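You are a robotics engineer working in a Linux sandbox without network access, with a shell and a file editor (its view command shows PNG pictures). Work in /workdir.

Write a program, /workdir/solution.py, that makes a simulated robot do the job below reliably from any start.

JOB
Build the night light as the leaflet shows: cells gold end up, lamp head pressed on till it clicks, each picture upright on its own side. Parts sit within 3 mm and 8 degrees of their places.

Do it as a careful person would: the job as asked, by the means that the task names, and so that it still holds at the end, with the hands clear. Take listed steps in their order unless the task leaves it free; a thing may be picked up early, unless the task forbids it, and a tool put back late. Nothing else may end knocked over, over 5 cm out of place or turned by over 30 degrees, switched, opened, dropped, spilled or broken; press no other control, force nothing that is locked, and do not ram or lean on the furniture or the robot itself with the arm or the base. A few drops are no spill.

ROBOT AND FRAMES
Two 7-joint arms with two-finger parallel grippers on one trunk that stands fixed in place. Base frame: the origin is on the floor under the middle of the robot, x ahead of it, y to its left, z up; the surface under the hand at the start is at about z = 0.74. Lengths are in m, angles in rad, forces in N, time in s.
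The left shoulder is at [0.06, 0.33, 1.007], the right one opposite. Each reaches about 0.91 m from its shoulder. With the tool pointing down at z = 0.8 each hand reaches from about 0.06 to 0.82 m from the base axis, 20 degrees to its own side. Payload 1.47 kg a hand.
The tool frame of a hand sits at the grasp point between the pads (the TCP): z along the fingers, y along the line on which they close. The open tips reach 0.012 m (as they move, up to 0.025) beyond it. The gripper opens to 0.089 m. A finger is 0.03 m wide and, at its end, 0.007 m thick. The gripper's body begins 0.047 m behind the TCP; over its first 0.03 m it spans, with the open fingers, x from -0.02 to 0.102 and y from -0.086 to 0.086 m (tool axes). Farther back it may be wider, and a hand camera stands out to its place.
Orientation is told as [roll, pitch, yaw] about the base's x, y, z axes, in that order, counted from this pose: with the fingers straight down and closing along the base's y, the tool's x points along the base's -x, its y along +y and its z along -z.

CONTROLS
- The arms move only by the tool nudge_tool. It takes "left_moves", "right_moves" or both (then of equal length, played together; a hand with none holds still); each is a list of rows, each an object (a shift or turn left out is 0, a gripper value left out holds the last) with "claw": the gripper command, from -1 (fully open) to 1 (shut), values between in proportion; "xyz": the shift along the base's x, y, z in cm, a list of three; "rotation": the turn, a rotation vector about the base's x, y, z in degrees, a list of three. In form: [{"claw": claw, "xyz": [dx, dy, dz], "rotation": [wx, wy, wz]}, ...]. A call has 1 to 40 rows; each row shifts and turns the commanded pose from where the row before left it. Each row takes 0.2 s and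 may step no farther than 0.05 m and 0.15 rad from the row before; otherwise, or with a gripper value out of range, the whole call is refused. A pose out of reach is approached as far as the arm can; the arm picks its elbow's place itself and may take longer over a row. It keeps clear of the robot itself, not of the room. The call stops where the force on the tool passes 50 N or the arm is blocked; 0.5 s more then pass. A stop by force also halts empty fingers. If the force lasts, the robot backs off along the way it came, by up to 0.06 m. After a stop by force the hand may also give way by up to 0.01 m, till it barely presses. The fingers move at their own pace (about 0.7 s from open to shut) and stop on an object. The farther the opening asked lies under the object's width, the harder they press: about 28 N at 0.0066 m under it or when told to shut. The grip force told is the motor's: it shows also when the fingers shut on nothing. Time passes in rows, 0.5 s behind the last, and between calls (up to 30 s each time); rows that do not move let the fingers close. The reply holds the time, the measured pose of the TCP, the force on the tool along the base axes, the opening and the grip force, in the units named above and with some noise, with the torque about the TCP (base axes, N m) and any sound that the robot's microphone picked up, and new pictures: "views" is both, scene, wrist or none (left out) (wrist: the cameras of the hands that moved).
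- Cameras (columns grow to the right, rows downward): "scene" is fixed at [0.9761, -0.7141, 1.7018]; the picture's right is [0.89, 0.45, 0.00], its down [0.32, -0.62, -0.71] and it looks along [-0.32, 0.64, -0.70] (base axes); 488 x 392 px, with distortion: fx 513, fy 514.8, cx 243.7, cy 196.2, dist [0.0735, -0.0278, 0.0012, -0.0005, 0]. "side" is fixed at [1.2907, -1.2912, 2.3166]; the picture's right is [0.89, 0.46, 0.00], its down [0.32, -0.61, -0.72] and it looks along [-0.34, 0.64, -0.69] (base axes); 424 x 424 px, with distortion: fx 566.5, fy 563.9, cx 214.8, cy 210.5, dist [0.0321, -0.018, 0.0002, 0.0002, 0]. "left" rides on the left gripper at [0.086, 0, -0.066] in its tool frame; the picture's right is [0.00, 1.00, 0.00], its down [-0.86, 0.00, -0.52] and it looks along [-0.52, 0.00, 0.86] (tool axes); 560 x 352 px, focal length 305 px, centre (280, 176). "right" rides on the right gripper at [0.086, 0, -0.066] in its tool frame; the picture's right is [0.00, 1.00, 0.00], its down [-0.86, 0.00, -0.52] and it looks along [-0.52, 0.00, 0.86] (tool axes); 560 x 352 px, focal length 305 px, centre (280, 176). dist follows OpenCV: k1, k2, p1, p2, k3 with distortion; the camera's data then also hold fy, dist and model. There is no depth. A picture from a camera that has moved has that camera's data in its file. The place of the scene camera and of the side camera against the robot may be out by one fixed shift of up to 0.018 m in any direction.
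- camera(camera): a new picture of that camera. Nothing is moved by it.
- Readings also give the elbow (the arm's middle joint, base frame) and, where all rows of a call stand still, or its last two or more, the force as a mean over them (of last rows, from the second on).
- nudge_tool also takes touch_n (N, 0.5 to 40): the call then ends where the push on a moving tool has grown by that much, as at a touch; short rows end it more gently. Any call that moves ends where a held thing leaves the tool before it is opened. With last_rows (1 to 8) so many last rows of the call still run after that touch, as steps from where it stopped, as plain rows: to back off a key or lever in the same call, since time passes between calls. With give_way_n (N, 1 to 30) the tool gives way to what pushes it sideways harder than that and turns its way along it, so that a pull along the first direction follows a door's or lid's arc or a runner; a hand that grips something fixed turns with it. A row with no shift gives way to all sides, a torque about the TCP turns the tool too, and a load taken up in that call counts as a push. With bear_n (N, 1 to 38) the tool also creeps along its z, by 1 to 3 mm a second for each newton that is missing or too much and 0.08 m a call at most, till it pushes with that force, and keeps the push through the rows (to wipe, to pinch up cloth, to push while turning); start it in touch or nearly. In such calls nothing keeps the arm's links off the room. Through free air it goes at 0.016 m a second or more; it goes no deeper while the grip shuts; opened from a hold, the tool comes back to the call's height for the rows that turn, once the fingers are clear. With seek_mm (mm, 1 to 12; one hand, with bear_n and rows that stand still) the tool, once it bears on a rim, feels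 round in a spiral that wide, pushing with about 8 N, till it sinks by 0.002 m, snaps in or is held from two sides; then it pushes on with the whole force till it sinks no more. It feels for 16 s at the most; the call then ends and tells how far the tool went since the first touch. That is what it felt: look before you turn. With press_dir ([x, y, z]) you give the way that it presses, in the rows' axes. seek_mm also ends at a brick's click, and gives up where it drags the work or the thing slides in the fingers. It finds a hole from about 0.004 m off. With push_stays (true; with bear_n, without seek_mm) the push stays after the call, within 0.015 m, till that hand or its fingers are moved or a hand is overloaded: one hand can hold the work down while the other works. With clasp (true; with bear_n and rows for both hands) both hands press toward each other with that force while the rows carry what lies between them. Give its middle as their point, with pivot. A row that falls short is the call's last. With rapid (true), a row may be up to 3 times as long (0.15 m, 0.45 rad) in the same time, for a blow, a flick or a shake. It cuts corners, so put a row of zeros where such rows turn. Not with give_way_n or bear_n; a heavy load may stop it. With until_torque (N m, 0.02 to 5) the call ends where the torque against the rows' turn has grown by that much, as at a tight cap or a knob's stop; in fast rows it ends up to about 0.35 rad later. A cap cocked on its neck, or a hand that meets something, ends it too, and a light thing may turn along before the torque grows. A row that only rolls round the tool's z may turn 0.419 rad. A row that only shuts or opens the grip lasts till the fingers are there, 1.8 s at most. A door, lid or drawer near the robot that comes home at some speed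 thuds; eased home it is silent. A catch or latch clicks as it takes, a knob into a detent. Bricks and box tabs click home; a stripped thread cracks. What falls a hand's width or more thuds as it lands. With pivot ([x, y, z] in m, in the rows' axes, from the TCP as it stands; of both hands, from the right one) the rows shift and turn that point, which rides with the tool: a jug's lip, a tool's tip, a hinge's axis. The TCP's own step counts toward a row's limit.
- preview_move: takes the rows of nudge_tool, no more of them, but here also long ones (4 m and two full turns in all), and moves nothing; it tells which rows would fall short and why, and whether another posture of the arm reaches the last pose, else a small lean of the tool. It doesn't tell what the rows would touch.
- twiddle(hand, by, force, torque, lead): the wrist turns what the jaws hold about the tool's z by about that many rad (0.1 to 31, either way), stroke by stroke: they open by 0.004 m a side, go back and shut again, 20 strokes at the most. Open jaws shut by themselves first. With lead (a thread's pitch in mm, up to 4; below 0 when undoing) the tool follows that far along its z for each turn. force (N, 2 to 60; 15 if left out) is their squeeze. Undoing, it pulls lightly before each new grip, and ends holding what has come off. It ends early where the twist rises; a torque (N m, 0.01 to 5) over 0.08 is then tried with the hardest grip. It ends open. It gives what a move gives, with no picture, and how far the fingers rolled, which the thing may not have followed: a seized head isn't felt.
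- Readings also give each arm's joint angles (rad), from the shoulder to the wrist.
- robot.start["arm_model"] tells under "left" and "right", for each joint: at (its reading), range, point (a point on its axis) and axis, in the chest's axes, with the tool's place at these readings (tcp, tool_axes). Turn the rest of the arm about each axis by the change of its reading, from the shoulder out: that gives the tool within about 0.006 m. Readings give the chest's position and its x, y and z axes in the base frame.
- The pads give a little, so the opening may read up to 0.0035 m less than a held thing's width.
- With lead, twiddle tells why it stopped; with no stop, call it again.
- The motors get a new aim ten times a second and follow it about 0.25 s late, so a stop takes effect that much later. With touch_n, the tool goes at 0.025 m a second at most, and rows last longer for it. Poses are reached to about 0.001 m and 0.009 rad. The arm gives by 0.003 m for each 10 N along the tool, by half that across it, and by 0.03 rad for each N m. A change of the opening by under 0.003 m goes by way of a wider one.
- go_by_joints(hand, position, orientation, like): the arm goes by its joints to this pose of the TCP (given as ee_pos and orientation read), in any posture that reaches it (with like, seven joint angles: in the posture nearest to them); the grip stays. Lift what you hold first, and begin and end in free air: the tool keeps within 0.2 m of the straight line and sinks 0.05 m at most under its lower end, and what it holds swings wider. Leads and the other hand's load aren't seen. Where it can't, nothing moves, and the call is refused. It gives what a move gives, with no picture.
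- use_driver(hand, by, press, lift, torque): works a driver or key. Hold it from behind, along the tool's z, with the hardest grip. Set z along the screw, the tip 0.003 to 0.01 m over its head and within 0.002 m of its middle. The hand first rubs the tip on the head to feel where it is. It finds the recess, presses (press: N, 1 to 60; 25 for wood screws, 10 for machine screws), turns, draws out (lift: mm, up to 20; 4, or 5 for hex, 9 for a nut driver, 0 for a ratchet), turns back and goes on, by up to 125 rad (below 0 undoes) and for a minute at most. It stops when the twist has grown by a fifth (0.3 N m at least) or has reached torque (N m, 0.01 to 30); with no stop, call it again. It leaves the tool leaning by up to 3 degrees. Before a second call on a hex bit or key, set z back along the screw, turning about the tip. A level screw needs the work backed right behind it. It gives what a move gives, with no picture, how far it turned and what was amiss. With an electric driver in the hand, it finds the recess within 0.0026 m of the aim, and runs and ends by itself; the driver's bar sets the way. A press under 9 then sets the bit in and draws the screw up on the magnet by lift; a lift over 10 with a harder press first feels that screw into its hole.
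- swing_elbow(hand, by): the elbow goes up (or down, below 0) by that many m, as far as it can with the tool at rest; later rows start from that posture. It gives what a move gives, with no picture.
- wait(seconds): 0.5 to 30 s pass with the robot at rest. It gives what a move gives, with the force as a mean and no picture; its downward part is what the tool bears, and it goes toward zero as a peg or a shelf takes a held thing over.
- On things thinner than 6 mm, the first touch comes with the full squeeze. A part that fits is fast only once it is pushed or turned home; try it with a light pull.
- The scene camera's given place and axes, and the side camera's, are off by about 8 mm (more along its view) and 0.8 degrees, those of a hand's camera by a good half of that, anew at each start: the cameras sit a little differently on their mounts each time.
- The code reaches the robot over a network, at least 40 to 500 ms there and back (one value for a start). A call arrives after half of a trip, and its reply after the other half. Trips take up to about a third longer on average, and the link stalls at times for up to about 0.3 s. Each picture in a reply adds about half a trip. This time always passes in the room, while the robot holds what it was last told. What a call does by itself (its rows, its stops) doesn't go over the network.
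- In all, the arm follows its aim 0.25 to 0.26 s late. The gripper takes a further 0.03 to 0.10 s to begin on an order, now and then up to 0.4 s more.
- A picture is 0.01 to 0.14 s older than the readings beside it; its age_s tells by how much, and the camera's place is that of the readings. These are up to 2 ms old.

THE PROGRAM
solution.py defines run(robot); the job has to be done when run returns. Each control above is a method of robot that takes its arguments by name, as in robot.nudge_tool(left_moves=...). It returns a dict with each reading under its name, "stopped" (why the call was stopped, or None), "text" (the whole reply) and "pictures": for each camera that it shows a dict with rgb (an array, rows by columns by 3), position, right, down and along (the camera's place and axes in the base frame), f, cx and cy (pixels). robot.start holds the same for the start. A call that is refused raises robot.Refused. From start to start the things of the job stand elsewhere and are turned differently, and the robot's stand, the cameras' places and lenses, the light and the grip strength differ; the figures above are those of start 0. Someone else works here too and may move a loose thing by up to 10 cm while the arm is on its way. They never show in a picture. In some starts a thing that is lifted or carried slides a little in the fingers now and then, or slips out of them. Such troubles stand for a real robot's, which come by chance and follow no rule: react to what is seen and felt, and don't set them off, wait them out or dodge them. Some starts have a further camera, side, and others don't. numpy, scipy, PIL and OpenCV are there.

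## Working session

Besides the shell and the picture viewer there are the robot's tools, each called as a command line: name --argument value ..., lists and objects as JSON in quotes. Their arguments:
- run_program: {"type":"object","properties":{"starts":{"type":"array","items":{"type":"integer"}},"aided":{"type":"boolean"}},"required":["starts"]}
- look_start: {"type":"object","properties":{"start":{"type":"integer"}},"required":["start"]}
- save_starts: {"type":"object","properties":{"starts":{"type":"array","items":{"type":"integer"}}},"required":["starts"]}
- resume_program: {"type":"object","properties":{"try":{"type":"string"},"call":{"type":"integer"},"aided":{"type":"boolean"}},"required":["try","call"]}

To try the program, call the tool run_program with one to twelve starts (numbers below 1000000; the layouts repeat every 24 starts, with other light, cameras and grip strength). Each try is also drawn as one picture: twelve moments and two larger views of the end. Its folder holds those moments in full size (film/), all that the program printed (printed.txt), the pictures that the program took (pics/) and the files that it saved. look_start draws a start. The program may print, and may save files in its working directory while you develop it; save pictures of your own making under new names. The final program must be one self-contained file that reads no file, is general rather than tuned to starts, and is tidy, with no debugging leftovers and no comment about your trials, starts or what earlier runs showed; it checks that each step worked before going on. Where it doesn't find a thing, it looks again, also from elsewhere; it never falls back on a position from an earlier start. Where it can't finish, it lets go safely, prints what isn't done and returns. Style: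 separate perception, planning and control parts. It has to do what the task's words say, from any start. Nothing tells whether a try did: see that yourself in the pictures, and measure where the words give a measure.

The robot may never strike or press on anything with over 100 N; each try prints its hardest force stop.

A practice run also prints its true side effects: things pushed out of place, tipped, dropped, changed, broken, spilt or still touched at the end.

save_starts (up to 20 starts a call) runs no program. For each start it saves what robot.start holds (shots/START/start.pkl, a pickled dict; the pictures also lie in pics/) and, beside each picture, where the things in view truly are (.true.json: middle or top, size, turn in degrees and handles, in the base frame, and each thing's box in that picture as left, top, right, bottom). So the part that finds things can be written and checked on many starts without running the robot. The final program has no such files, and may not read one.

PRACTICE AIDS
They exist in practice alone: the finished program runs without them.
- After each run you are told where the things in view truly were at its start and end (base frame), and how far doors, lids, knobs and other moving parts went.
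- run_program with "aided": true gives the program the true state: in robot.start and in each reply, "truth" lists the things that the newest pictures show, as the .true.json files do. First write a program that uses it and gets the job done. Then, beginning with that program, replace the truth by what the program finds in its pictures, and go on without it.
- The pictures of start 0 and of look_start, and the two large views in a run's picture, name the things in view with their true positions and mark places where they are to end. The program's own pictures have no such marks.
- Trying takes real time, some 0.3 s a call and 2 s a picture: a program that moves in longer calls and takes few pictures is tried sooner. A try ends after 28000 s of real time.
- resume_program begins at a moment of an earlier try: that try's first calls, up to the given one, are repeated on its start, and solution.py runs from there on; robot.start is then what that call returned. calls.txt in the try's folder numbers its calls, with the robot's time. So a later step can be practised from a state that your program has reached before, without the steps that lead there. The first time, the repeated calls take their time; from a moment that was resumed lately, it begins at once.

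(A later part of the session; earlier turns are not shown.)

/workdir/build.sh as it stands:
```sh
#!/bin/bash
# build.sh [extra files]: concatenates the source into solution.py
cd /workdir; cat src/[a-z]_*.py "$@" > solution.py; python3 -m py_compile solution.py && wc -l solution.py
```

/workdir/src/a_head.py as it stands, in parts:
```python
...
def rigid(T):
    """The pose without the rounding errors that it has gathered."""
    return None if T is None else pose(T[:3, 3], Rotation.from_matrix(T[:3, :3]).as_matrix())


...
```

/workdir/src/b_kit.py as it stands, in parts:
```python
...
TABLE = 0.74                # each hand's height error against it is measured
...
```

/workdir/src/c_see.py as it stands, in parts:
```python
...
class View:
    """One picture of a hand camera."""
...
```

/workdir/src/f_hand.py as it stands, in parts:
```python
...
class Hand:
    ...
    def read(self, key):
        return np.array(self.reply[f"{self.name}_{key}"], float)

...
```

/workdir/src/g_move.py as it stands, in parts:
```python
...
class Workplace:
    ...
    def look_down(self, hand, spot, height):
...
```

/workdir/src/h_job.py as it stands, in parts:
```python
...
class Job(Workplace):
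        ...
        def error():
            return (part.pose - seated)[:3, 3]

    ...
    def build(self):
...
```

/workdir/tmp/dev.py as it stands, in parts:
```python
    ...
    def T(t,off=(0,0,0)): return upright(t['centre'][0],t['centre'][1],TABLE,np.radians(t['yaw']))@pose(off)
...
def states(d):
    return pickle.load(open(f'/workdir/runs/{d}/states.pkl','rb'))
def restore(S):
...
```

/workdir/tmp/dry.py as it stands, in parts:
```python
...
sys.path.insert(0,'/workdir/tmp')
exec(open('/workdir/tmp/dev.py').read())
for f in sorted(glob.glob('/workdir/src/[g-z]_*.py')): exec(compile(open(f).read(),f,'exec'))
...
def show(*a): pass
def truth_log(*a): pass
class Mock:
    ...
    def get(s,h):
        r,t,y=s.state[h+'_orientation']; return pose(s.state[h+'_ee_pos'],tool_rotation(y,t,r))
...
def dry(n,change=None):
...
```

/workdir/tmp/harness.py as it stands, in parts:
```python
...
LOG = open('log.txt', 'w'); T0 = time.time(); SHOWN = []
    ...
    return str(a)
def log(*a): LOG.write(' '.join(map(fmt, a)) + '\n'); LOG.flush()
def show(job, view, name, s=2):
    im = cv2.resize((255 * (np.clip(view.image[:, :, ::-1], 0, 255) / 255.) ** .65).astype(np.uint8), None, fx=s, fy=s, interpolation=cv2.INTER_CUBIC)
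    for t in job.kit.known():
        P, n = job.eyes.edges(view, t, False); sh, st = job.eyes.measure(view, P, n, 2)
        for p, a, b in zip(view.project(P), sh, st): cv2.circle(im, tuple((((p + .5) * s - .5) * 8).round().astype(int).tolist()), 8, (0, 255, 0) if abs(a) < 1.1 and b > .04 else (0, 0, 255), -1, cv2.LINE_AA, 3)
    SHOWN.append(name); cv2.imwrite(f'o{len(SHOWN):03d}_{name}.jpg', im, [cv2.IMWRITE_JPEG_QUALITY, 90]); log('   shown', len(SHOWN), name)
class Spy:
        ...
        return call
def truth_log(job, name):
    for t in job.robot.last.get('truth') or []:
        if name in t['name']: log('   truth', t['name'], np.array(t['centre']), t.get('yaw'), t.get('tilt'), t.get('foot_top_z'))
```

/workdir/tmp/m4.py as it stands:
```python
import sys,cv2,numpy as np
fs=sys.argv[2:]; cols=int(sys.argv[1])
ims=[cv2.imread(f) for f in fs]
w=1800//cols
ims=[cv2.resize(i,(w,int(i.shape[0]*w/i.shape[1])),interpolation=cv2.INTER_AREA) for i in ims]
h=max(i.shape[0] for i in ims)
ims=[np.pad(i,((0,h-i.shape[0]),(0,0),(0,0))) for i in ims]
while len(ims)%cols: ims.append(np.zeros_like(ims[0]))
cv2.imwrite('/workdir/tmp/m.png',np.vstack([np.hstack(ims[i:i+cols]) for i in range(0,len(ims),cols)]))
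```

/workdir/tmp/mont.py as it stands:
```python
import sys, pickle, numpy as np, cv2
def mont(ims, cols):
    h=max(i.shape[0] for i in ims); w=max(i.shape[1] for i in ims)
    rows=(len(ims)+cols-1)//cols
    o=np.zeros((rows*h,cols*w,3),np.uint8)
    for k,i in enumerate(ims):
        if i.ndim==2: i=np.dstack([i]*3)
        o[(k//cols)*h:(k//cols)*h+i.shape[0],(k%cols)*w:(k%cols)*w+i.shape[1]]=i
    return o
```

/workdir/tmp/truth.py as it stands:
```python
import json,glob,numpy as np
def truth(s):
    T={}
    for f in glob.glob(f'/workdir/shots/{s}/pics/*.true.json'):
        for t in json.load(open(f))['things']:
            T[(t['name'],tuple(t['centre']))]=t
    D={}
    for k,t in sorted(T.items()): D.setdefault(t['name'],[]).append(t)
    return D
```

```bash
cd /workdir && python3 - <<'E'
s=open('tmp/harness.py').read()
a=s.index('def truth_log')
s=s[:a]+'''def truth_log(job, name):
    log('time', time.time() - T0, job.robot.last['t'])
    for t in job.robot.last.get('truth') or []:
        if name in t['name']: log('   truth', t['name'], np.array(t['centre']), t.get('yaw'), t.get('tilt'), t.get('foot_top_z'))
'''
s=s.replace("def show(job, view, name, s=2):\n","""STATES = open('states.seq', 'wb')
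def show(job, view, name, s=1.6):
    hand = [h for h in job.hands if h.camera is view.camera][0]; T = job.kit.things
    pickle.dump(dict(name=name, pic=view.picture, err=hand.camera.error.copy(), gap=view.gap, tool=view.tool, hand=hand.name,
        things=[(t.name, t.pose, T.index(t.parent) if t.parent in T else 'hand' if t.parent else None) for t in T]), STATES); STATES.flush()
""")
s=s.replace("def log(*a): LOG.write(' '.join(map(fmt, a)) + '\\n'); LOG.flush()","""NOTED = []
def log(*a):
    LOG.write(' '.join(map(fmt, a)) + '\\n'); LOG.flush()
    if a[0] in ('SETBACK', '  MISS') and (a[0] == '  MISS' or str(a[1]) not in NOTED[-1:]): NOTED.append(str(a[1]) if len(a) > 1 else 'miss')
_init = View.__init__
def _keep(self, picture, camera, gap): _init(self, picture, camera, gap); self.picture, self.gap = picture, gap
View.__init__ = _keep""")
open('tmp/harness.py','w').write(s)
s=open('tmp/dev.py').read()
s=s.replace("""    return pickle.load(open(f'/workdir/runs/{d}/states.pkl','rb'))""","""    if os.path.exists(f'/workdir/runs/{d}/states.pkl'): return pickle.load(open(f'/workdir/runs/{d}/states.pkl','rb'))
    f=open(f'/workdir/runs/{d}/states.seq','rb'); R=[]
    while True:
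        try: R.append(pickle.load(f))
        except EOFError: return R""")
open('tmp/dev.py','w').write(s)
E
cat > tmp/exp2.py <<'E'

def dev_recover(job, part):
    log('LOST', part.name, part.last_seen[:3, 3], job.robot.last['text'][-400:])
    spot = part.last_seen[:3, 3] * [1, 1, 0] + Z * TABLE
    for x, y in ((0, 0), (-0.1, 0.1), (-0.1, -0.1), (0.1, 0)):
        show(job, job.look_down(job.active, spot + (x, y, 0), 1.12), 'lost')
    raise RuntimeError('lost ' + part.name)

def run(robot):
    robot = Spy(robot)
    job = Job(robot)
    try:
        job.build()
    except Exception as e:
        log(traceback.format_exc()); print('END', repr(e)[:150])
    print(len(job.done), 'parts;', '; '.join(NOTED)[:300])
E
./build.sh tmp/harness.py tmp/exp2.py
```

```text
1695 solution.py
```

run_program --starts '[100,101,102,103]'

```text
start 100: the program ran to its end; ended at 583 s after 285 calls; force stops 0; side effects: none; picture: runs/012_start100/film.png
truly, at the start (base frame, m): night light base middle [0.518, 0.052, 0.759], turned -60.0 degrees; battery cell middle [0.396, 0.188, 0.77], turned -46.0 degrees; battery cell middle [0.437, 0.145, 0.77], turned -46.0 degrees; grooved post middle [0.436, 0.226, 0.812], turned -46.0 degrees; grooved post middle [0.477, 0.183, 0.812], turned -46.0 degrees; grooved post middle [0.475, 0.264, 0.812], turned -136.0 degrees; grooved post middle [0.517, 0.221, 0.812], turned 44.0 degrees; cat panel middle [0.697, -0.011, 0.8], turned -32.0 degrees; moon panel middle [0.654, -0.079, 0.8], turned -32.0 degrees; cloud panel middle [0.718, 0.023, 0.8], turned -32.0 degrees; star panel middle [0.675, -0.045, 0.8], turned -32.0 degrees; top frame middle [0.317, 0.078, 0.745], turned -38.0 degrees; lantern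 roof middle [0.571, -0.209, 0.764], turned -141.0 degrees; lamp head middle [0.454, -0.074, 0.771], turned -43.0 degrees; post holder middle [0.456, 0.203, 0.749], turned -46.0 degrees; night light leaflet middle [0.73, 0.247, 0.873], turned -45.0 degrees
truly, at the end (base frame, m): night light base middle [0.517, 0.052, 0.759], turned -60.0 degrees; battery cell middle [0.516, 0.062, 0.784], turned 45.0 degrees; battery cell middle [0.524, 0.046, 0.784], turned 15.0 degrees; grooved post middle [0.537, 0.119, 0.813], turned -149.0 degrees; grooved post middle [0.455, 0.071, 0.813], turned -61.0 degrees; grooved post middle [0.584, 0.037, 0.813], turned 120.0 degrees; grooved post middle [0.502, -0.01, 0.813], turned 30.0 degrees; cat panel middle [0.479, 0.031, 0.814], turned -60.0 degrees; moon panel middle [0.543, 0.013, 0.814], turned 30.0 degrees; cloud panel middle [0.56, 0.078, 0.814], turned -60.0 degrees; star panel middle [0.496, 0.094, 0.814], turned 30.0 degrees; top frame middle [0.519, 0.053, 0.876], turned -60.0 degrees; lantern roof middle [0.52, 0.054, 0.896], turned -150.0 degrees; lamp head middle [0.519, 0.054, 0.803], turned -29.0 degrees; post holder middle [0.456, 0.203, 0.749], turned -46.0 degrees
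13 parts; miss

start 101: the program ran to its end; ended at 566 s after 274 calls; force stops 0; side effects: none; picture: runs/012_start101/film.png
truly, at the start (base frame, m): night light base middle [0.555, 0.063, 0.759], turned -62.0 degrees; battery cell middle [0.422, 0.198, 0.77], turned -43.0 degrees; battery cell middle [0.467, 0.158, 0.77], turned -43.0 degrees; grooved post middle [0.46, 0.239, 0.812], turned -43.0 degrees; grooved post middle [0.504, 0.198, 0.812], turned -43.0 degrees; grooved post middle [0.497, 0.279, 0.812], turned -133.0 degrees; grooved post middle [0.541, 0.239, 0.812], turned 47.0 degrees; cat panel middle [0.733, 0.012, 0.8], turned -46.0 degrees; moon panel middle [0.675, -0.044, 0.8], turned -46.0 degrees; cloud panel middle [0.762, 0.039, 0.8], turned -46.0 degrees; star panel middle [0.704, -0.016, 0.8], turned -46.0 degrees; top frame middle [0.331, 0.097, 0.745], turned -27.0 degrees; lantern roof middle [0.645, -0.164, 0.764], turned -153.0 degrees; lamp head middle [0.409, -0.063, 0.771], turned -22.0 degrees; post holder middle [0.482, 0.217, 0.749], turned -43.0 degrees; panel holder middle [0.718, -0.003, 0.755], turned -46.0 degrees
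truly, at the end (base frame, m): night light base middle [0.556, 0.063, 0.759], turned -62.0 degrees; battery cell middle [0.553, 0.073, 0.784], turned 88.0 degrees; battery cell middle [0.561, 0.058, 0.784], turned 13.0 degrees; grooved post middle [0.577, 0.129, 0.813], turned -152.0 degrees; grooved post middle [0.494, 0.084, 0.813], turned -62.0 degrees; grooved post middle [0.622, 0.045, 0.813], turned 118.0 degrees; grooved post middle [0.538, 0.002, 0.813], turned 28.0 degrees; cat panel middle [0.517, 0.043, 0.814], turned -62.0 degrees; moon panel middle [0.58, 0.024, 0.814], turned 28.0 degrees; cloud panel middle [0.599, 0.086, 0.814], turned -62.0 degrees; star panel middle [0.536, 0.107, 0.814], turned 28.0 degrees; top frame middle [0.557, 0.064, 0.875], turned -62.0 degrees; lantern roof middle [0.557, 0.065, 0.896], turned -152.0 degrees; lamp head middle [0.558, 0.065, 0.802], turned -10.0 degrees; post holder middle [0.482, 0.217, 0.749], turned -43.0 degrees
13 parts; miss

start 102: the program ran to its end; ended at 747 s after 402 calls; force stops 0; side effects: none; picture: runs/012_start102/film.png
truly, at the start (base frame, m): night light base middle [0.567, 0.047, 0.759], turned -39.0 degrees; battery cell middle [0.428, 0.188, 0.77], turned -47.0 degrees; battery cell middle [0.469, 0.145, 0.77], turned -47.0 degrees; grooved post middle [0.468, 0.226, 0.812], turned -47.0 degrees; grooved post middle [0.509, 0.182, 0.812], turned -47.0 degrees; grooved post middle [0.509, 0.263, 0.812], turned -137.0 degrees; grooved post middle [0.549, 0.219, 0.812], turned 43.0 degrees; cat panel middle [0.769, -0.032, 0.8], turned -52.0 degrees; moon panel middle [0.705, -0.081, 0.8], turned -52.0 degrees; cloud panel middle [0.8, -0.008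, 0.8], turned -52.0 degrees; star panel middle [0.737, -0.057, 0.8], turned -52.0 degrees; top frame middle [0.371, 0.052, 0.745], turned -45.0 degrees; lantern roof middle [0.603, -0.194, 0.764], turned 135.0 degrees; lamp head middle [0.452, -0.115, 0.771], turned -25.0 degrees; post holder middle [0.489, 0.203, 0.749], turned -47.0 degrees; night light leaflet middle [0.755, 0.268, 0.873], turned -39.0 degrees
truly, at the end (base frame, m): night light base middle [0.568, 0.047, 0.759], turned -39.0 degrees; battery cell middle [0.434, 0.185, 0.77], turned -37.0 degrees; battery cell middle [0.476, 0.142, 0.77], turned -45.0 degrees; grooved post middle [0.472, 0.223, 0.812], turned -45.0 degrees; grooved post middle [0.515, 0.181, 0.812], turned -45.0 degrees; grooved post middle [0.511, 0.262, 0.812], turned -135.0 degrees; grooved post middle [0.553, 0.22, 0.812], turned 45.0 degrees; cat panel middle [0.769, -0.032, 0.8], turned -52.0 degrees; moon panel middle [0.705, -0.081, 0.8], turned -52.0 degrees; cloud panel middle [0.8, -0.008, 0.8], turned -52.0 degrees; star panel middle [0.737, -0.057, 0.8], turned -52.0 degrees; top frame middle [0.371, 0.052, 0.745], turned -45.0 degrees; lantern roof middle [0.603, -0.194, 0.764], turned 135.0 degrees; lamp head middle [0.452, -0.115, 0.771], turned -25.0 degrees; post holder middle [0.493, 0.201, 0.749], turned -45.0 degrees; night light leaflet middle [0.755, 0.268, 0.873], turned -39.0 degrees
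END RuntimeError('lost cell')
0 parts; the post holder keeps moving; miss; miss; miss; miss; miss; miss; miss; miss; miss; the cell does not go into its place; miss; miss; miss; miss; miss; miss; miss; miss; miss; the cell does not go into its place; miss; the cell does not go into its place; miss; miss; miss; miss; miss; miss; miss; mis

start 103: the program ran to its end; ended at 455 s after 225 calls; force stops 0; side effects: none; picture: runs/012_start103/film.png
truly, at the start (base frame, m): night light base middle [0.538, -0.01, 0.759], turned -73.0 degrees; battery cell middle [0.588, 0.226, 0.77], turned -101.0 degrees; battery cell middle [0.576, 0.168, 0.77], turned -101.0 degrees; grooved post middle [0.642, 0.215, 0.812], turned -101.0 degrees; grooved post middle [0.63, 0.157, 0.812], turned -101.0 degrees; grooved post middle [0.695, 0.204, 0.812], turned 169.0 degrees; grooved post middle [0.684, 0.146, 0.812], turned -11.0 degrees; cat panel middle [0.639, -0.162, 0.8], turned -88.0 degrees; moon panel middle [0.559, -0.165, 0.8], turned -88.0 degrees; cloud panel middle [0.679, -0.161, 0.8], turned -88.0 degrees; star panel middle [0.599, -0.164, 0.8], turned -88.0 degrees; top frame middle [0.449, 0.192, 0.745], turned -83.0 degrees; lantern roof middle [0.452, -0.192, 0.764], turned -104.0 degrees; lamp head middle [0.399, -0.064, 0.771], turned 124.0 degrees; panel holder middle [0.618, -0.164, 0.755], turned -88.0 degrees
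truly, at the end (base frame, m): night light base middle [0.538, -0.01, 0.759], turned -73.0 degrees; battery cell middle [0.538, 0.0, 0.784], turned 107.0 degrees; battery cell middle [0.542, -0.016, 0.784], turned 47.0 degrees; grooved post middle [0.481, 0.023, 0.813], turned -74.0 degrees; grooved post middle [0.571, 0.051, 0.813], turned -163.0 degrees; grooved post middle [0.599, -0.039, 0.813], turned 107.0 degrees; grooved post middle [0.509, -0.066, 0.813], turned 17.0 degrees; cat panel middle [0.639, -0.162, 0.8], turned -88.0 degrees; moon panel middle [0.559, -0.165, 0.8], turned -88.0 degrees; cloud panel middle [0.586, 0.005, 0.814], turned -73.0 degrees; star panel middle [0.599, -0.164, 0.8], turned -88.0 degrees; top frame middle [0.449, 0.192, 0.745], turned -83.0 degrees; lantern roof middle [0.452, -0.192, 0.764], turned -104.0 degrees; lamp head middle [0.54, -0.008, 0.802], turned 140.0 degrees; panel holder middle [0.618, -0.164, 0.755], turned -88.0 degrees; night light leaflet middle [0.894, 0.028, 0.873], turned -75.0 degrees
END RuntimeError('lost cloud panel')
7 parts; miss; miss; the cloud panel does not sit in its place
```

```bash
cd /workdir; grep -v "^      #\|shown" runs/012_start102/log.txt | cut -c1-170 | head -75; echo; grep -v "^      #" runs/012_start103/log.txt | cut -c1-170 | tail -36
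```

```text
search base 0.7967 [0.5747 0.0488 0.74  ]
search post holder 0.7381 [0.4964 0.204  0.74  ]
search panel holder 0.8346 [ 0.7582 -0.0465  0.74  ]
search top frame 0.8346 [0.3778 0.0531 0.74  ]
search roof 0.9192 [ 0.6068 -0.195   0.74  ]
search lamp 0.8411 [ 0.4513 -0.1113  0.74  ]
search leaflet 0.846 [0.6889 0.1974 0.74  ]
camera left [ 1.46 -7.81  6.77  3.43 -4.1   9.63 -0.   -0.   13.74]
camera right [-1.93  2.29  0.6  -0.78  2.17 -7.15  0.95  1.25  1.51]
found base [0.5727 0.0499 0.74  ] 50.51 0.7035
found post holder [0.4928 0.2044 0.74  ] -47.01 0.7735
found panel holder [ 0.7572 -0.0444  0.74  ] 128 0.8557
found top frame [0.3755 0.0532 0.74  ] 44.53 0.7115
found roof [ 0.6068 -0.194   0.74  ] 44.63 0.8779
found lamp [ 0.4564 -0.115   0.74  ] 4.521e-13 0.7382
found leaflet [0.697  0.1919 0.74  ] -38.54 0.7366
tab (0.8774 1.05 0.8371 1.396)
colours [0.98 0.91 0.96 0.96]
grooves [ 55.  -3. -44.  -1.]
grooves [ 84.   6. -34.  28.]
grooves [ 52.  -5. -35.   7.]
grooves [ 51.  -8. -31.  14.]
cost 0.2371
== cell left [  0. -12.   0.] 0.014
follow post holder [1.87 2.91 0.  ] -0.07048 0.7452 577
follow post holder [0.1156 0.3026 0.    ] -0.03106 0.6081 347
search post holder 0.9135 [0.4928 0.2045 0.74  ]
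SETBACK the post holder keeps moving
SETBACK the post holder keeps moving
cost 0.2371
== cell left [  0. -12.   0.] 0.014
follow post holder [1.92 2.78 0.  ] 0.02177 0.7951 583
follow post holder [-0.122   0.2984  0.    ] 0.03722 0.5988 347
gripped 0.0144 [ 8.48  0.13 53.01] [ 7.9   0.   52.03]
in hand [-0.0168 -0.0247  1.145 ] [ 0.0015 -0.0018 -0.0011] 0.4234
follow base [-9.08  3.79  0.  ] -0.03577 0.5408 178
search base 0.8326 [0.5729 0.0492 0.74  ]
follow base [-0.08 -2.38  0.  ] -0.001821 0.2732 187
search base 0.8332 [0.5731 0.0492 0.74  ]
follow base [-0.42 -2.65  0.  ] -0.017 0.2594 187
in hand [-0.0518 -0.0152  0.0526] [ 0.02    0.0056 -0.0001] 0.4492
  aim [ 0.  0. 28.] [ 0.6  -0.04 28.25] [-0.2289  0.2259 -0.0011]
  down [ 1.2  -0.54 19.65] -0.6
  MISS
follow base [-0.3085  0.0949  0.    ] 0.001012 0.2497 186
in hand [-0.0332 -0.131   0.0471] [-0.0022  0.0036  0.0001] 0.3739
  aim [-0.25  0.25 28.  ] [ 0.31  0.04 27.88] [-0.2284  0.2216 -0.002 ]
  down [ 1.21 -0.46 19.58] 1.2
  MISS
follow base [0.0768 0.0585 0.    ] -0.01908 0.2632 186
in hand [-0.73 -1.84  0.17] [-0.9535  0.4991  0.0038] 0.5981
  aim [-0.25  0.25 28.  ] [-0.11  0.49 27.72] [-0.1821 -0.2203  0.0631]
  down [ 0.69 -0.21 19.82] 0.3
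  MISS
follow base [ 0.2821 -0.4282  0.    ] -0.005386 0.2439 185
in hand [ 0.0455 -0.7788 -0.0054] [0.0493 0.008  0.004 ] 0.8215
  aim [-0.5  0.  28. ] [-0.76 -0.45 27.65] [-0.2303 -0.2071  0.0723]
  down [ 0.14 -0.45 19.65] 1.2
  MISS
follow base [0.0093 0.1624 0.    ] 0.01443 0.2517 185
in hand [-0.0082 -0.0152 -0.0063] [ 0.0747  0.0092 -0.0021] 0.8233
  aim [-0.5  0.5 28. ] [-0.34  0.8  28.5 ] [ 0.1253 -0.1921 -0.3731]
  down [ 0.09  1.09 20.31] 0.1
  MISS
follow base [-0.1797 -0.2107  0.    ] 0.03333 0.2547 186
in hand [ 0.0535  0.003  -0.0192] [0.0619 0.004  0.0001] 0.7829
  aim [-1.  0. 28.] [-0.91 -0.33 27.84] [ 0.1664 -0.0887 -0.075 ]
  down [-0.62 -0.43 19.64] 0.4
  MISS
follow base [0.0389 0.4134 0.    ] -0.0389 0.2599 185
in hand [ 0.0362  0.0898 -0.0139] [ 0.0772  0.0066 -0.0023] 0.8342
  aim [-1.25  0.75 28.  ] [-1.19  1.2  27.55] [ 0.0935 -0.0627  0.0762]
  down [-0.09  0.5  19.85] 0.5
  MISS
follow base [-0.172  -0.2265  0.    ] -0.001134 0.2455 183

   shown 41 held
  seen [0.66 1.07 9.97]
placed 7.375 0.4394 3
   shown 42 after
   shown 43 after
SETBACK the cloud panel does not sit in its place
LOST cloud panel [0.5891 0.0082 0.7674] _mean force: [-0.32, -0.33, 0.06]
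right_ft_torque: [-0.02, -0.03, 0.01]
right_finger_gap: 0.0168
right_gripper_force: 0.1
right_joint angles: [0.599, 0.522, -0.005, 1.312, 0.002, 1.306, -1.876]
right_elbow: [0.2177, -0.2214, 1.2359]
right joints allow a turn about the tool's z of: [5.236, -1.222]
chest position: [0.0001, -0.0, 1.0069]
chest axes: [[1.0, 0.0, 0.0], [0.0, 1.0, 0.0], [0.0, 0.0, 1.0]]
   shown 44 lost
   shown 45 lost
   shown 46 lost
   shown 47 lost
Traceback (most recent call last):
  File "solution.py", line 1692, in run
    job.build()
    ~~~~~~~~~^^
  File "solution.py", line 1625, in build
    i, j = self.fit_one(parts, places)
           ~~~~~~~~~~~~^^^^^^^^^^^^^^^
  File "solution.py", line 1587, in fit_one
    self.recover(part)
    ~~~~~~~~~~~~^^^^^^
  File "solution.py", line 1617, in recover
    dev_recover(self, part)
    ~~~~~~~~~~~^^^^^^^^^^^^
  File "solution.py", line 1686, in dev_recover
    raise RuntimeError('lost ' + part.name)
RuntimeError: lost cloud panel
```

```bash
cd /workdir && awk '/== cloud/{c=1} c' runs/012_start103/log.txt | cut -c1-190 | sed 's/stopped in row/STOP/; s/(right hand).*//' | head -64 | tail -48; grep camera runs/012_start10[013]/log.txt; cd runs/012_start103; python3 ../../tmp/m4.py 2 o03[6-9]* o04[0-3]*
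```

```text
      #200 r 0r [0 0 0]  go_by_joints e[-0.4 -0.3 -0.1] q[ 0.56  0.51 -0.    1.23  0.01  1.39 -1.32] -> [ 584.6   -2.  1008.4] F [-0.2 -0.3 -0.5] g 0.0028  t 403.7 
      #201 r 1r [  0.4   0.3 -22.9]  {'touch_n': 8} -> [585.3  -1.  984.4] F [-0.8 -0.7  0.5] g 0.0028  t 405.3 
      #202 r 1r [0. 0. 0.]  {'views': 'wrist'} -> [585.3  -0.9 984.4] F [-0.2 -0.1 -0.9] g 0.0028  t 406.3 
follow base [2.79 0.47 0.  ] 0.07499 0.8319 535
in hand [ 0.0425  1.177  -0.5828] [0.5328 0.004  0.2452] 0.8338
   shown 40 held
      #203 r 1r [ 2.5 -0.6  1.5]   -> [588.1  -2.  986. ] F [-0.2  0.1 -1. ] g 0.0028  t 407.9 
      #204 r 1r [-0.2  0.3 -0. ]   -> [587.4  -1.3 986.2] F [-0.7  0.  -0.3] g 0.0028  t 408.8 
      #205 r 1r [ 0.2 -0.1 -0.1]   -> [587.5  -1.4 986.5] F [ 0.6  1.1 -0.3] g 0.0028  t 409.8 
      #206 r 1r [ 0.1 -0.3 -0.3]   -> [588.6  -1.9 985.9] F [-0.5  0.1 -0.5] g 0.0028  t 410.7 
  aim [  0.   0. 128.] [  0.64  -0.   127.98] [0.2227 0.1025 0.1781]
      #207 r 33r [   0.    0. -134.]  {'touch_n': 4} -> [586.9  -0.3 869. ] F [-0.9  1.7 -0.4] g 0.0028 STOP 24 
  down [-0.98  1.93 11.1 ] -0.4
      #208 r 12r [  0.    0.  -17.1]  {'touch_n': 9} -> [588.1  -0.5 869.1] F [-1.1  1.1 -0.7] g 0.0028 STOP 8 
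  more [ 0.18  1.92 11.21] -0.7
      #209 r 1r [0. 0. 0.]  {'views': 'wrist'} -> [587.6  -0.8 869.1] F [-0.6  2.1  0.8] g 0.0028  t 422.4 
in hand [ 0.7427  0.5015 -1.0855] [ 0.3093  0.0926 -0.5698] 0.8857
   shown 41 held
  seen [0.66 1.07 9.97]
      #210 r 1r [0 0 0] (0.618)  -> [587.8  -1.7 868.8] F [-0.2  0.8  0.2] g 0.0168  t 424 
      #211 r 6r [ 0.  0. 40.]   -> [588.5  -2.  909.9] F [-0.1  0.2  0.1] g 0.0168  t 426 
      #212 r 0r [0 0 0]  go_by_joints e[-0.1  0.6  0.2] q[ 0.57  0.52 -0.04  1.31  0.02  1.31  1.86] -> [590.4 -11.4 974.5] F [-0.1 -0.1  0.7] g 0.0168  t 430.5 
      #213 r 1r [0. 0. 0.]  {'views': 'wrist'} -> [590.5 -11.6 974.4] F [ 0.3 -0.3 -0.2] g 0.0168  t 431.5 
      #214 r 0r [0 0 0]  go_by_joints e[-0.2  0.  -0.1] q[ 0.55  0.63  0.03  1.14 -0.02  1.37  0.  ] -> [600.7  14.2 974.1] F [-0.4  0.4 -0.1] g 0.0168  t 434.7 
      #215 r 1r [0. 0. 0.]  {'views': 'wrist'} -> [600.8  14.  974.3] F [-0.2  0.4 -0.3] g 0.0168  t 435.6 
      #216 r 0r [0 0 0]  go_by_joints e[-0.1  0.5 -0. ] q[ 0.6   0.52 -0.    1.31  0.    1.31 -1.88] -> [572.9  16.2 974.2] F [-0.2  0.3 -0.2] g 0.0168  t 438.9 
      #217 r 1r [0. 0. 0.]  {'views': 'wrist'} -> [572.9  16.3 974. ] F [-0.3 -0.3  0.1] g 0.0168  t 439.8 
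placed 7.375 0.4394 3
   shown 42 after
   shown 43 after
SETBACK the cloud panel does not sit in its place
LOST cloud panel [0.5891 0.0082 0.7674] _mean force: [-0.32, -0.33, 0.06]
right_ft_torque: [-0.02, -0.03, 0.01]
right_finger_gap: 0.0168
right_gripper_force: 0.1
right_joint angles: [0.599, 0.522, -0.005, 1.312, 0.002, 1.306, -1.876]
right_elbow: [0.2177, -0.2214, 1.2359]
right joints allow a turn about the tool's z of: [5.236, -1.222]
chest position: [0.0001, -0.0, 1.0069]
chest axes: [[1.0, 0.0, 0.0], [0.0, 1.0, 0.0], [0.0, 0.0, 1.0]]
      #218 r 0r [0 0 0]  go_by_joints e[-0.6 -0.2  0.4] q[ 0.65  0.02 -0.09  2.09  0.    0.5  -0.  ] -> [ 552.9  -16.  1019.4] F [ 0.3 -0.6 -0.4] g 0.0168  t 444.2 
      #219 r 1r [0. 0. 0.]  {'views': 'wrist'} -> [ 553.1  -15.8 1019.2] F [-0.1 -0.2 -0.3] g 0.0168  t 445.2 
   shown 44 lost
      #220 r 0r [0 0 0]  go_by_joints e[ 0.5 -0.7  0.1] q[ 0.76 -0.03  0.04  2.14  0.    0.49 -0.01] -> [ 459.6   76.2 1019.3] F [0.2 0.9 0. ] g 0.0168  t 447.4 
      #221 r 1r [0. 0. 0.]  {'views': 'wrist'} -> [ 459.5   76.3 1019.3] F [-0.1  0.1  0.2] g 0.0168  t 449.1 
   shown 45 lost
      #222 r 0r [0 0 0]  go_by_joints e[-0.3 -0.4  0. ] q[ 0.49 -0.45  0.01  2.54  0.02  0.52 -0.02] -> [ 451.8 -114.3 1019.4] F [ 0.5 -0.1 -0.3] g 0.0168  t 450.9 
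      #223 r 1r [0. 0. 0.]  {'views': 'wrist'} -> [ 452.1 -114.  1019.5] F [ 0.2  0.4 -0.1] g 0.0168  t 451.9 
runs/012_start100/log.txt:camera left [-3.38  1.11  9.32 -1.93 -4.26 -5.83  0.   -0.    0.19]
runs/012_start100/log.txt:camera right [-0.43  0.89 -4.56 -4.54  0.71  9.4  -0.74  0.46  1.54]
runs/012_start101/log.txt:camera left [-3.45 -2.62  0.76  0.87 10.1   5.17 -0.    0.   -0.75]
runs/012_start101/log.txt:camera right [-1.13 -1.46 -0.98 -2.37 -2.91 -2.04  1.23 -0.35  1.6 ]
runs/012_start103/log.txt:camera left [-2.55 -4.24 -1.29 -1.08  0.01  2.18 -0.   -0.    0.19]
runs/012_start103/log.txt:camera right [-2.74  0.57  5.21 11.22 -7.53  0.08  1.97  1.22  0.8 ]
```

View /workdir/tmp/m.png

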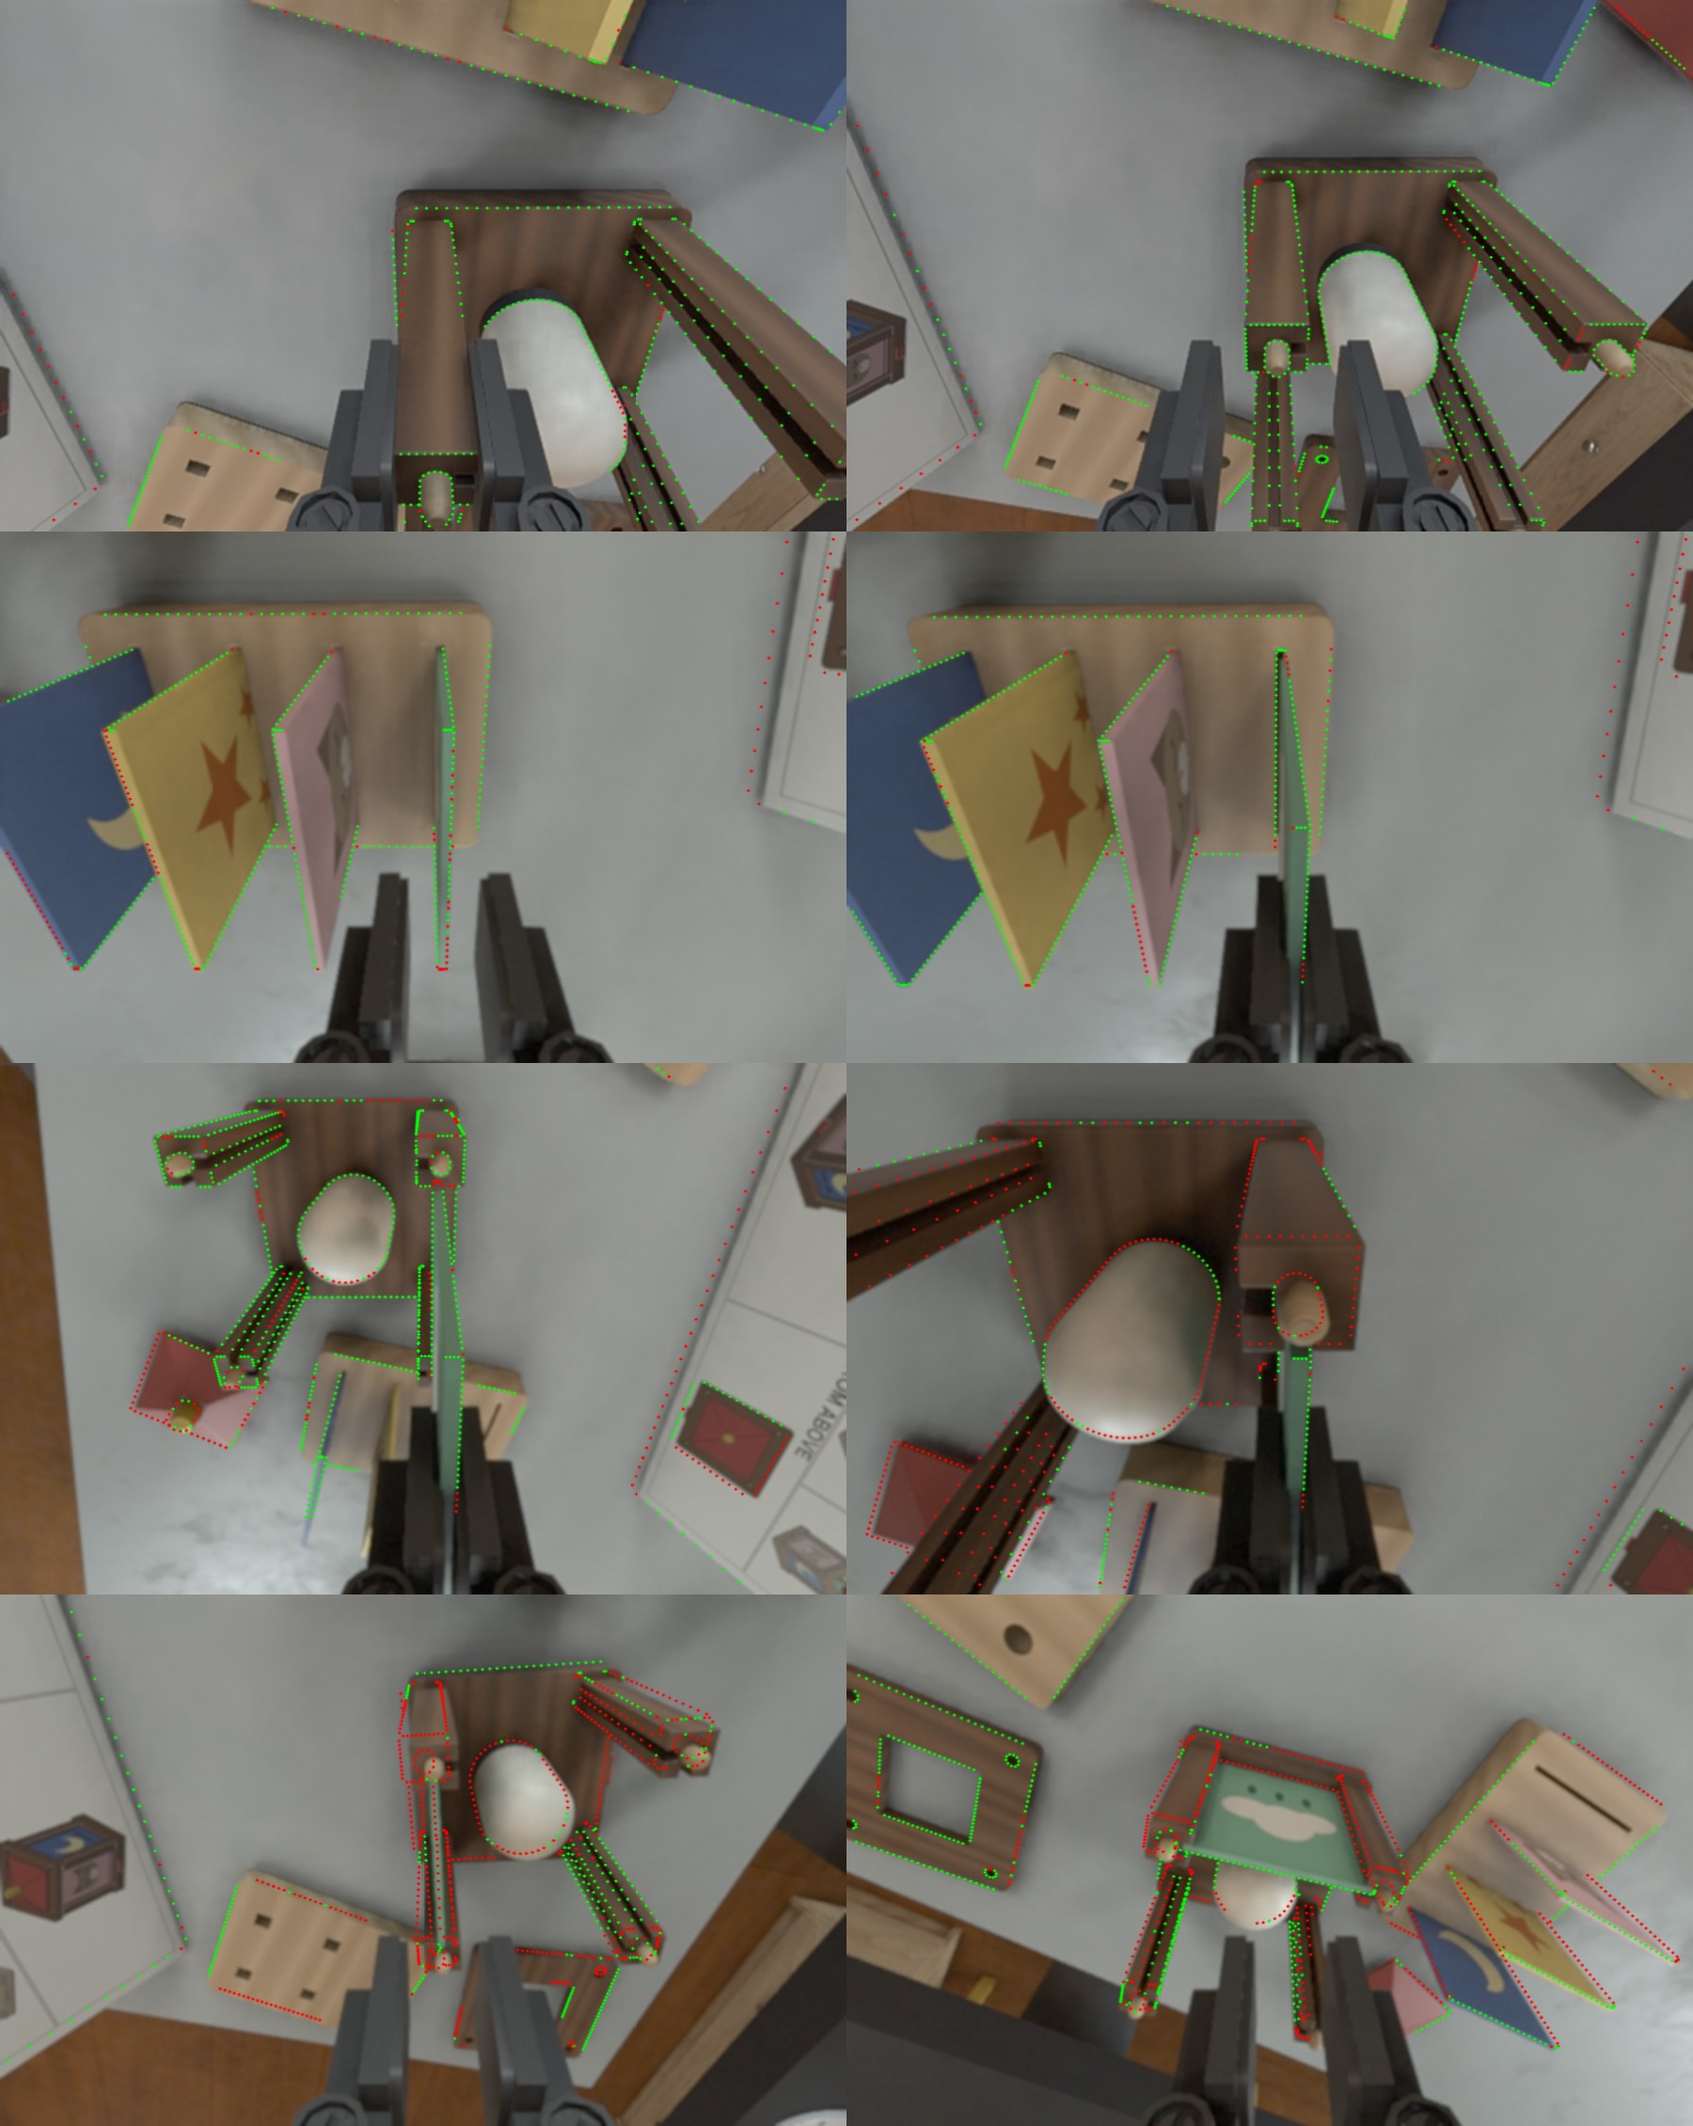

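```bash
cd /workdir && wc -l src/*.py tmp/harness.py tmp/exp2.py tmp/dev.py && cat build.sh
```

```text
   86 src/a_head.py
  359 src/b_kit.py
  433 src/c_see.py
   77 src/d_arm.py
  150 src/e_plan.py
  154 src/f_hand.py
  159 src/g_move.py
  216 src/h_job.py
   45 tmp/harness.py
   16 tmp/exp2.py
   73 tmp/dev.py
 1768 total
#!/bin/bash
# build.sh [extra files]: concatenates the source into solution.py
cd /workdir; cat src/[a-z]_*.py "$@" > solution.py; python3 -m py_compile solution.py && wc -l solution.py
```

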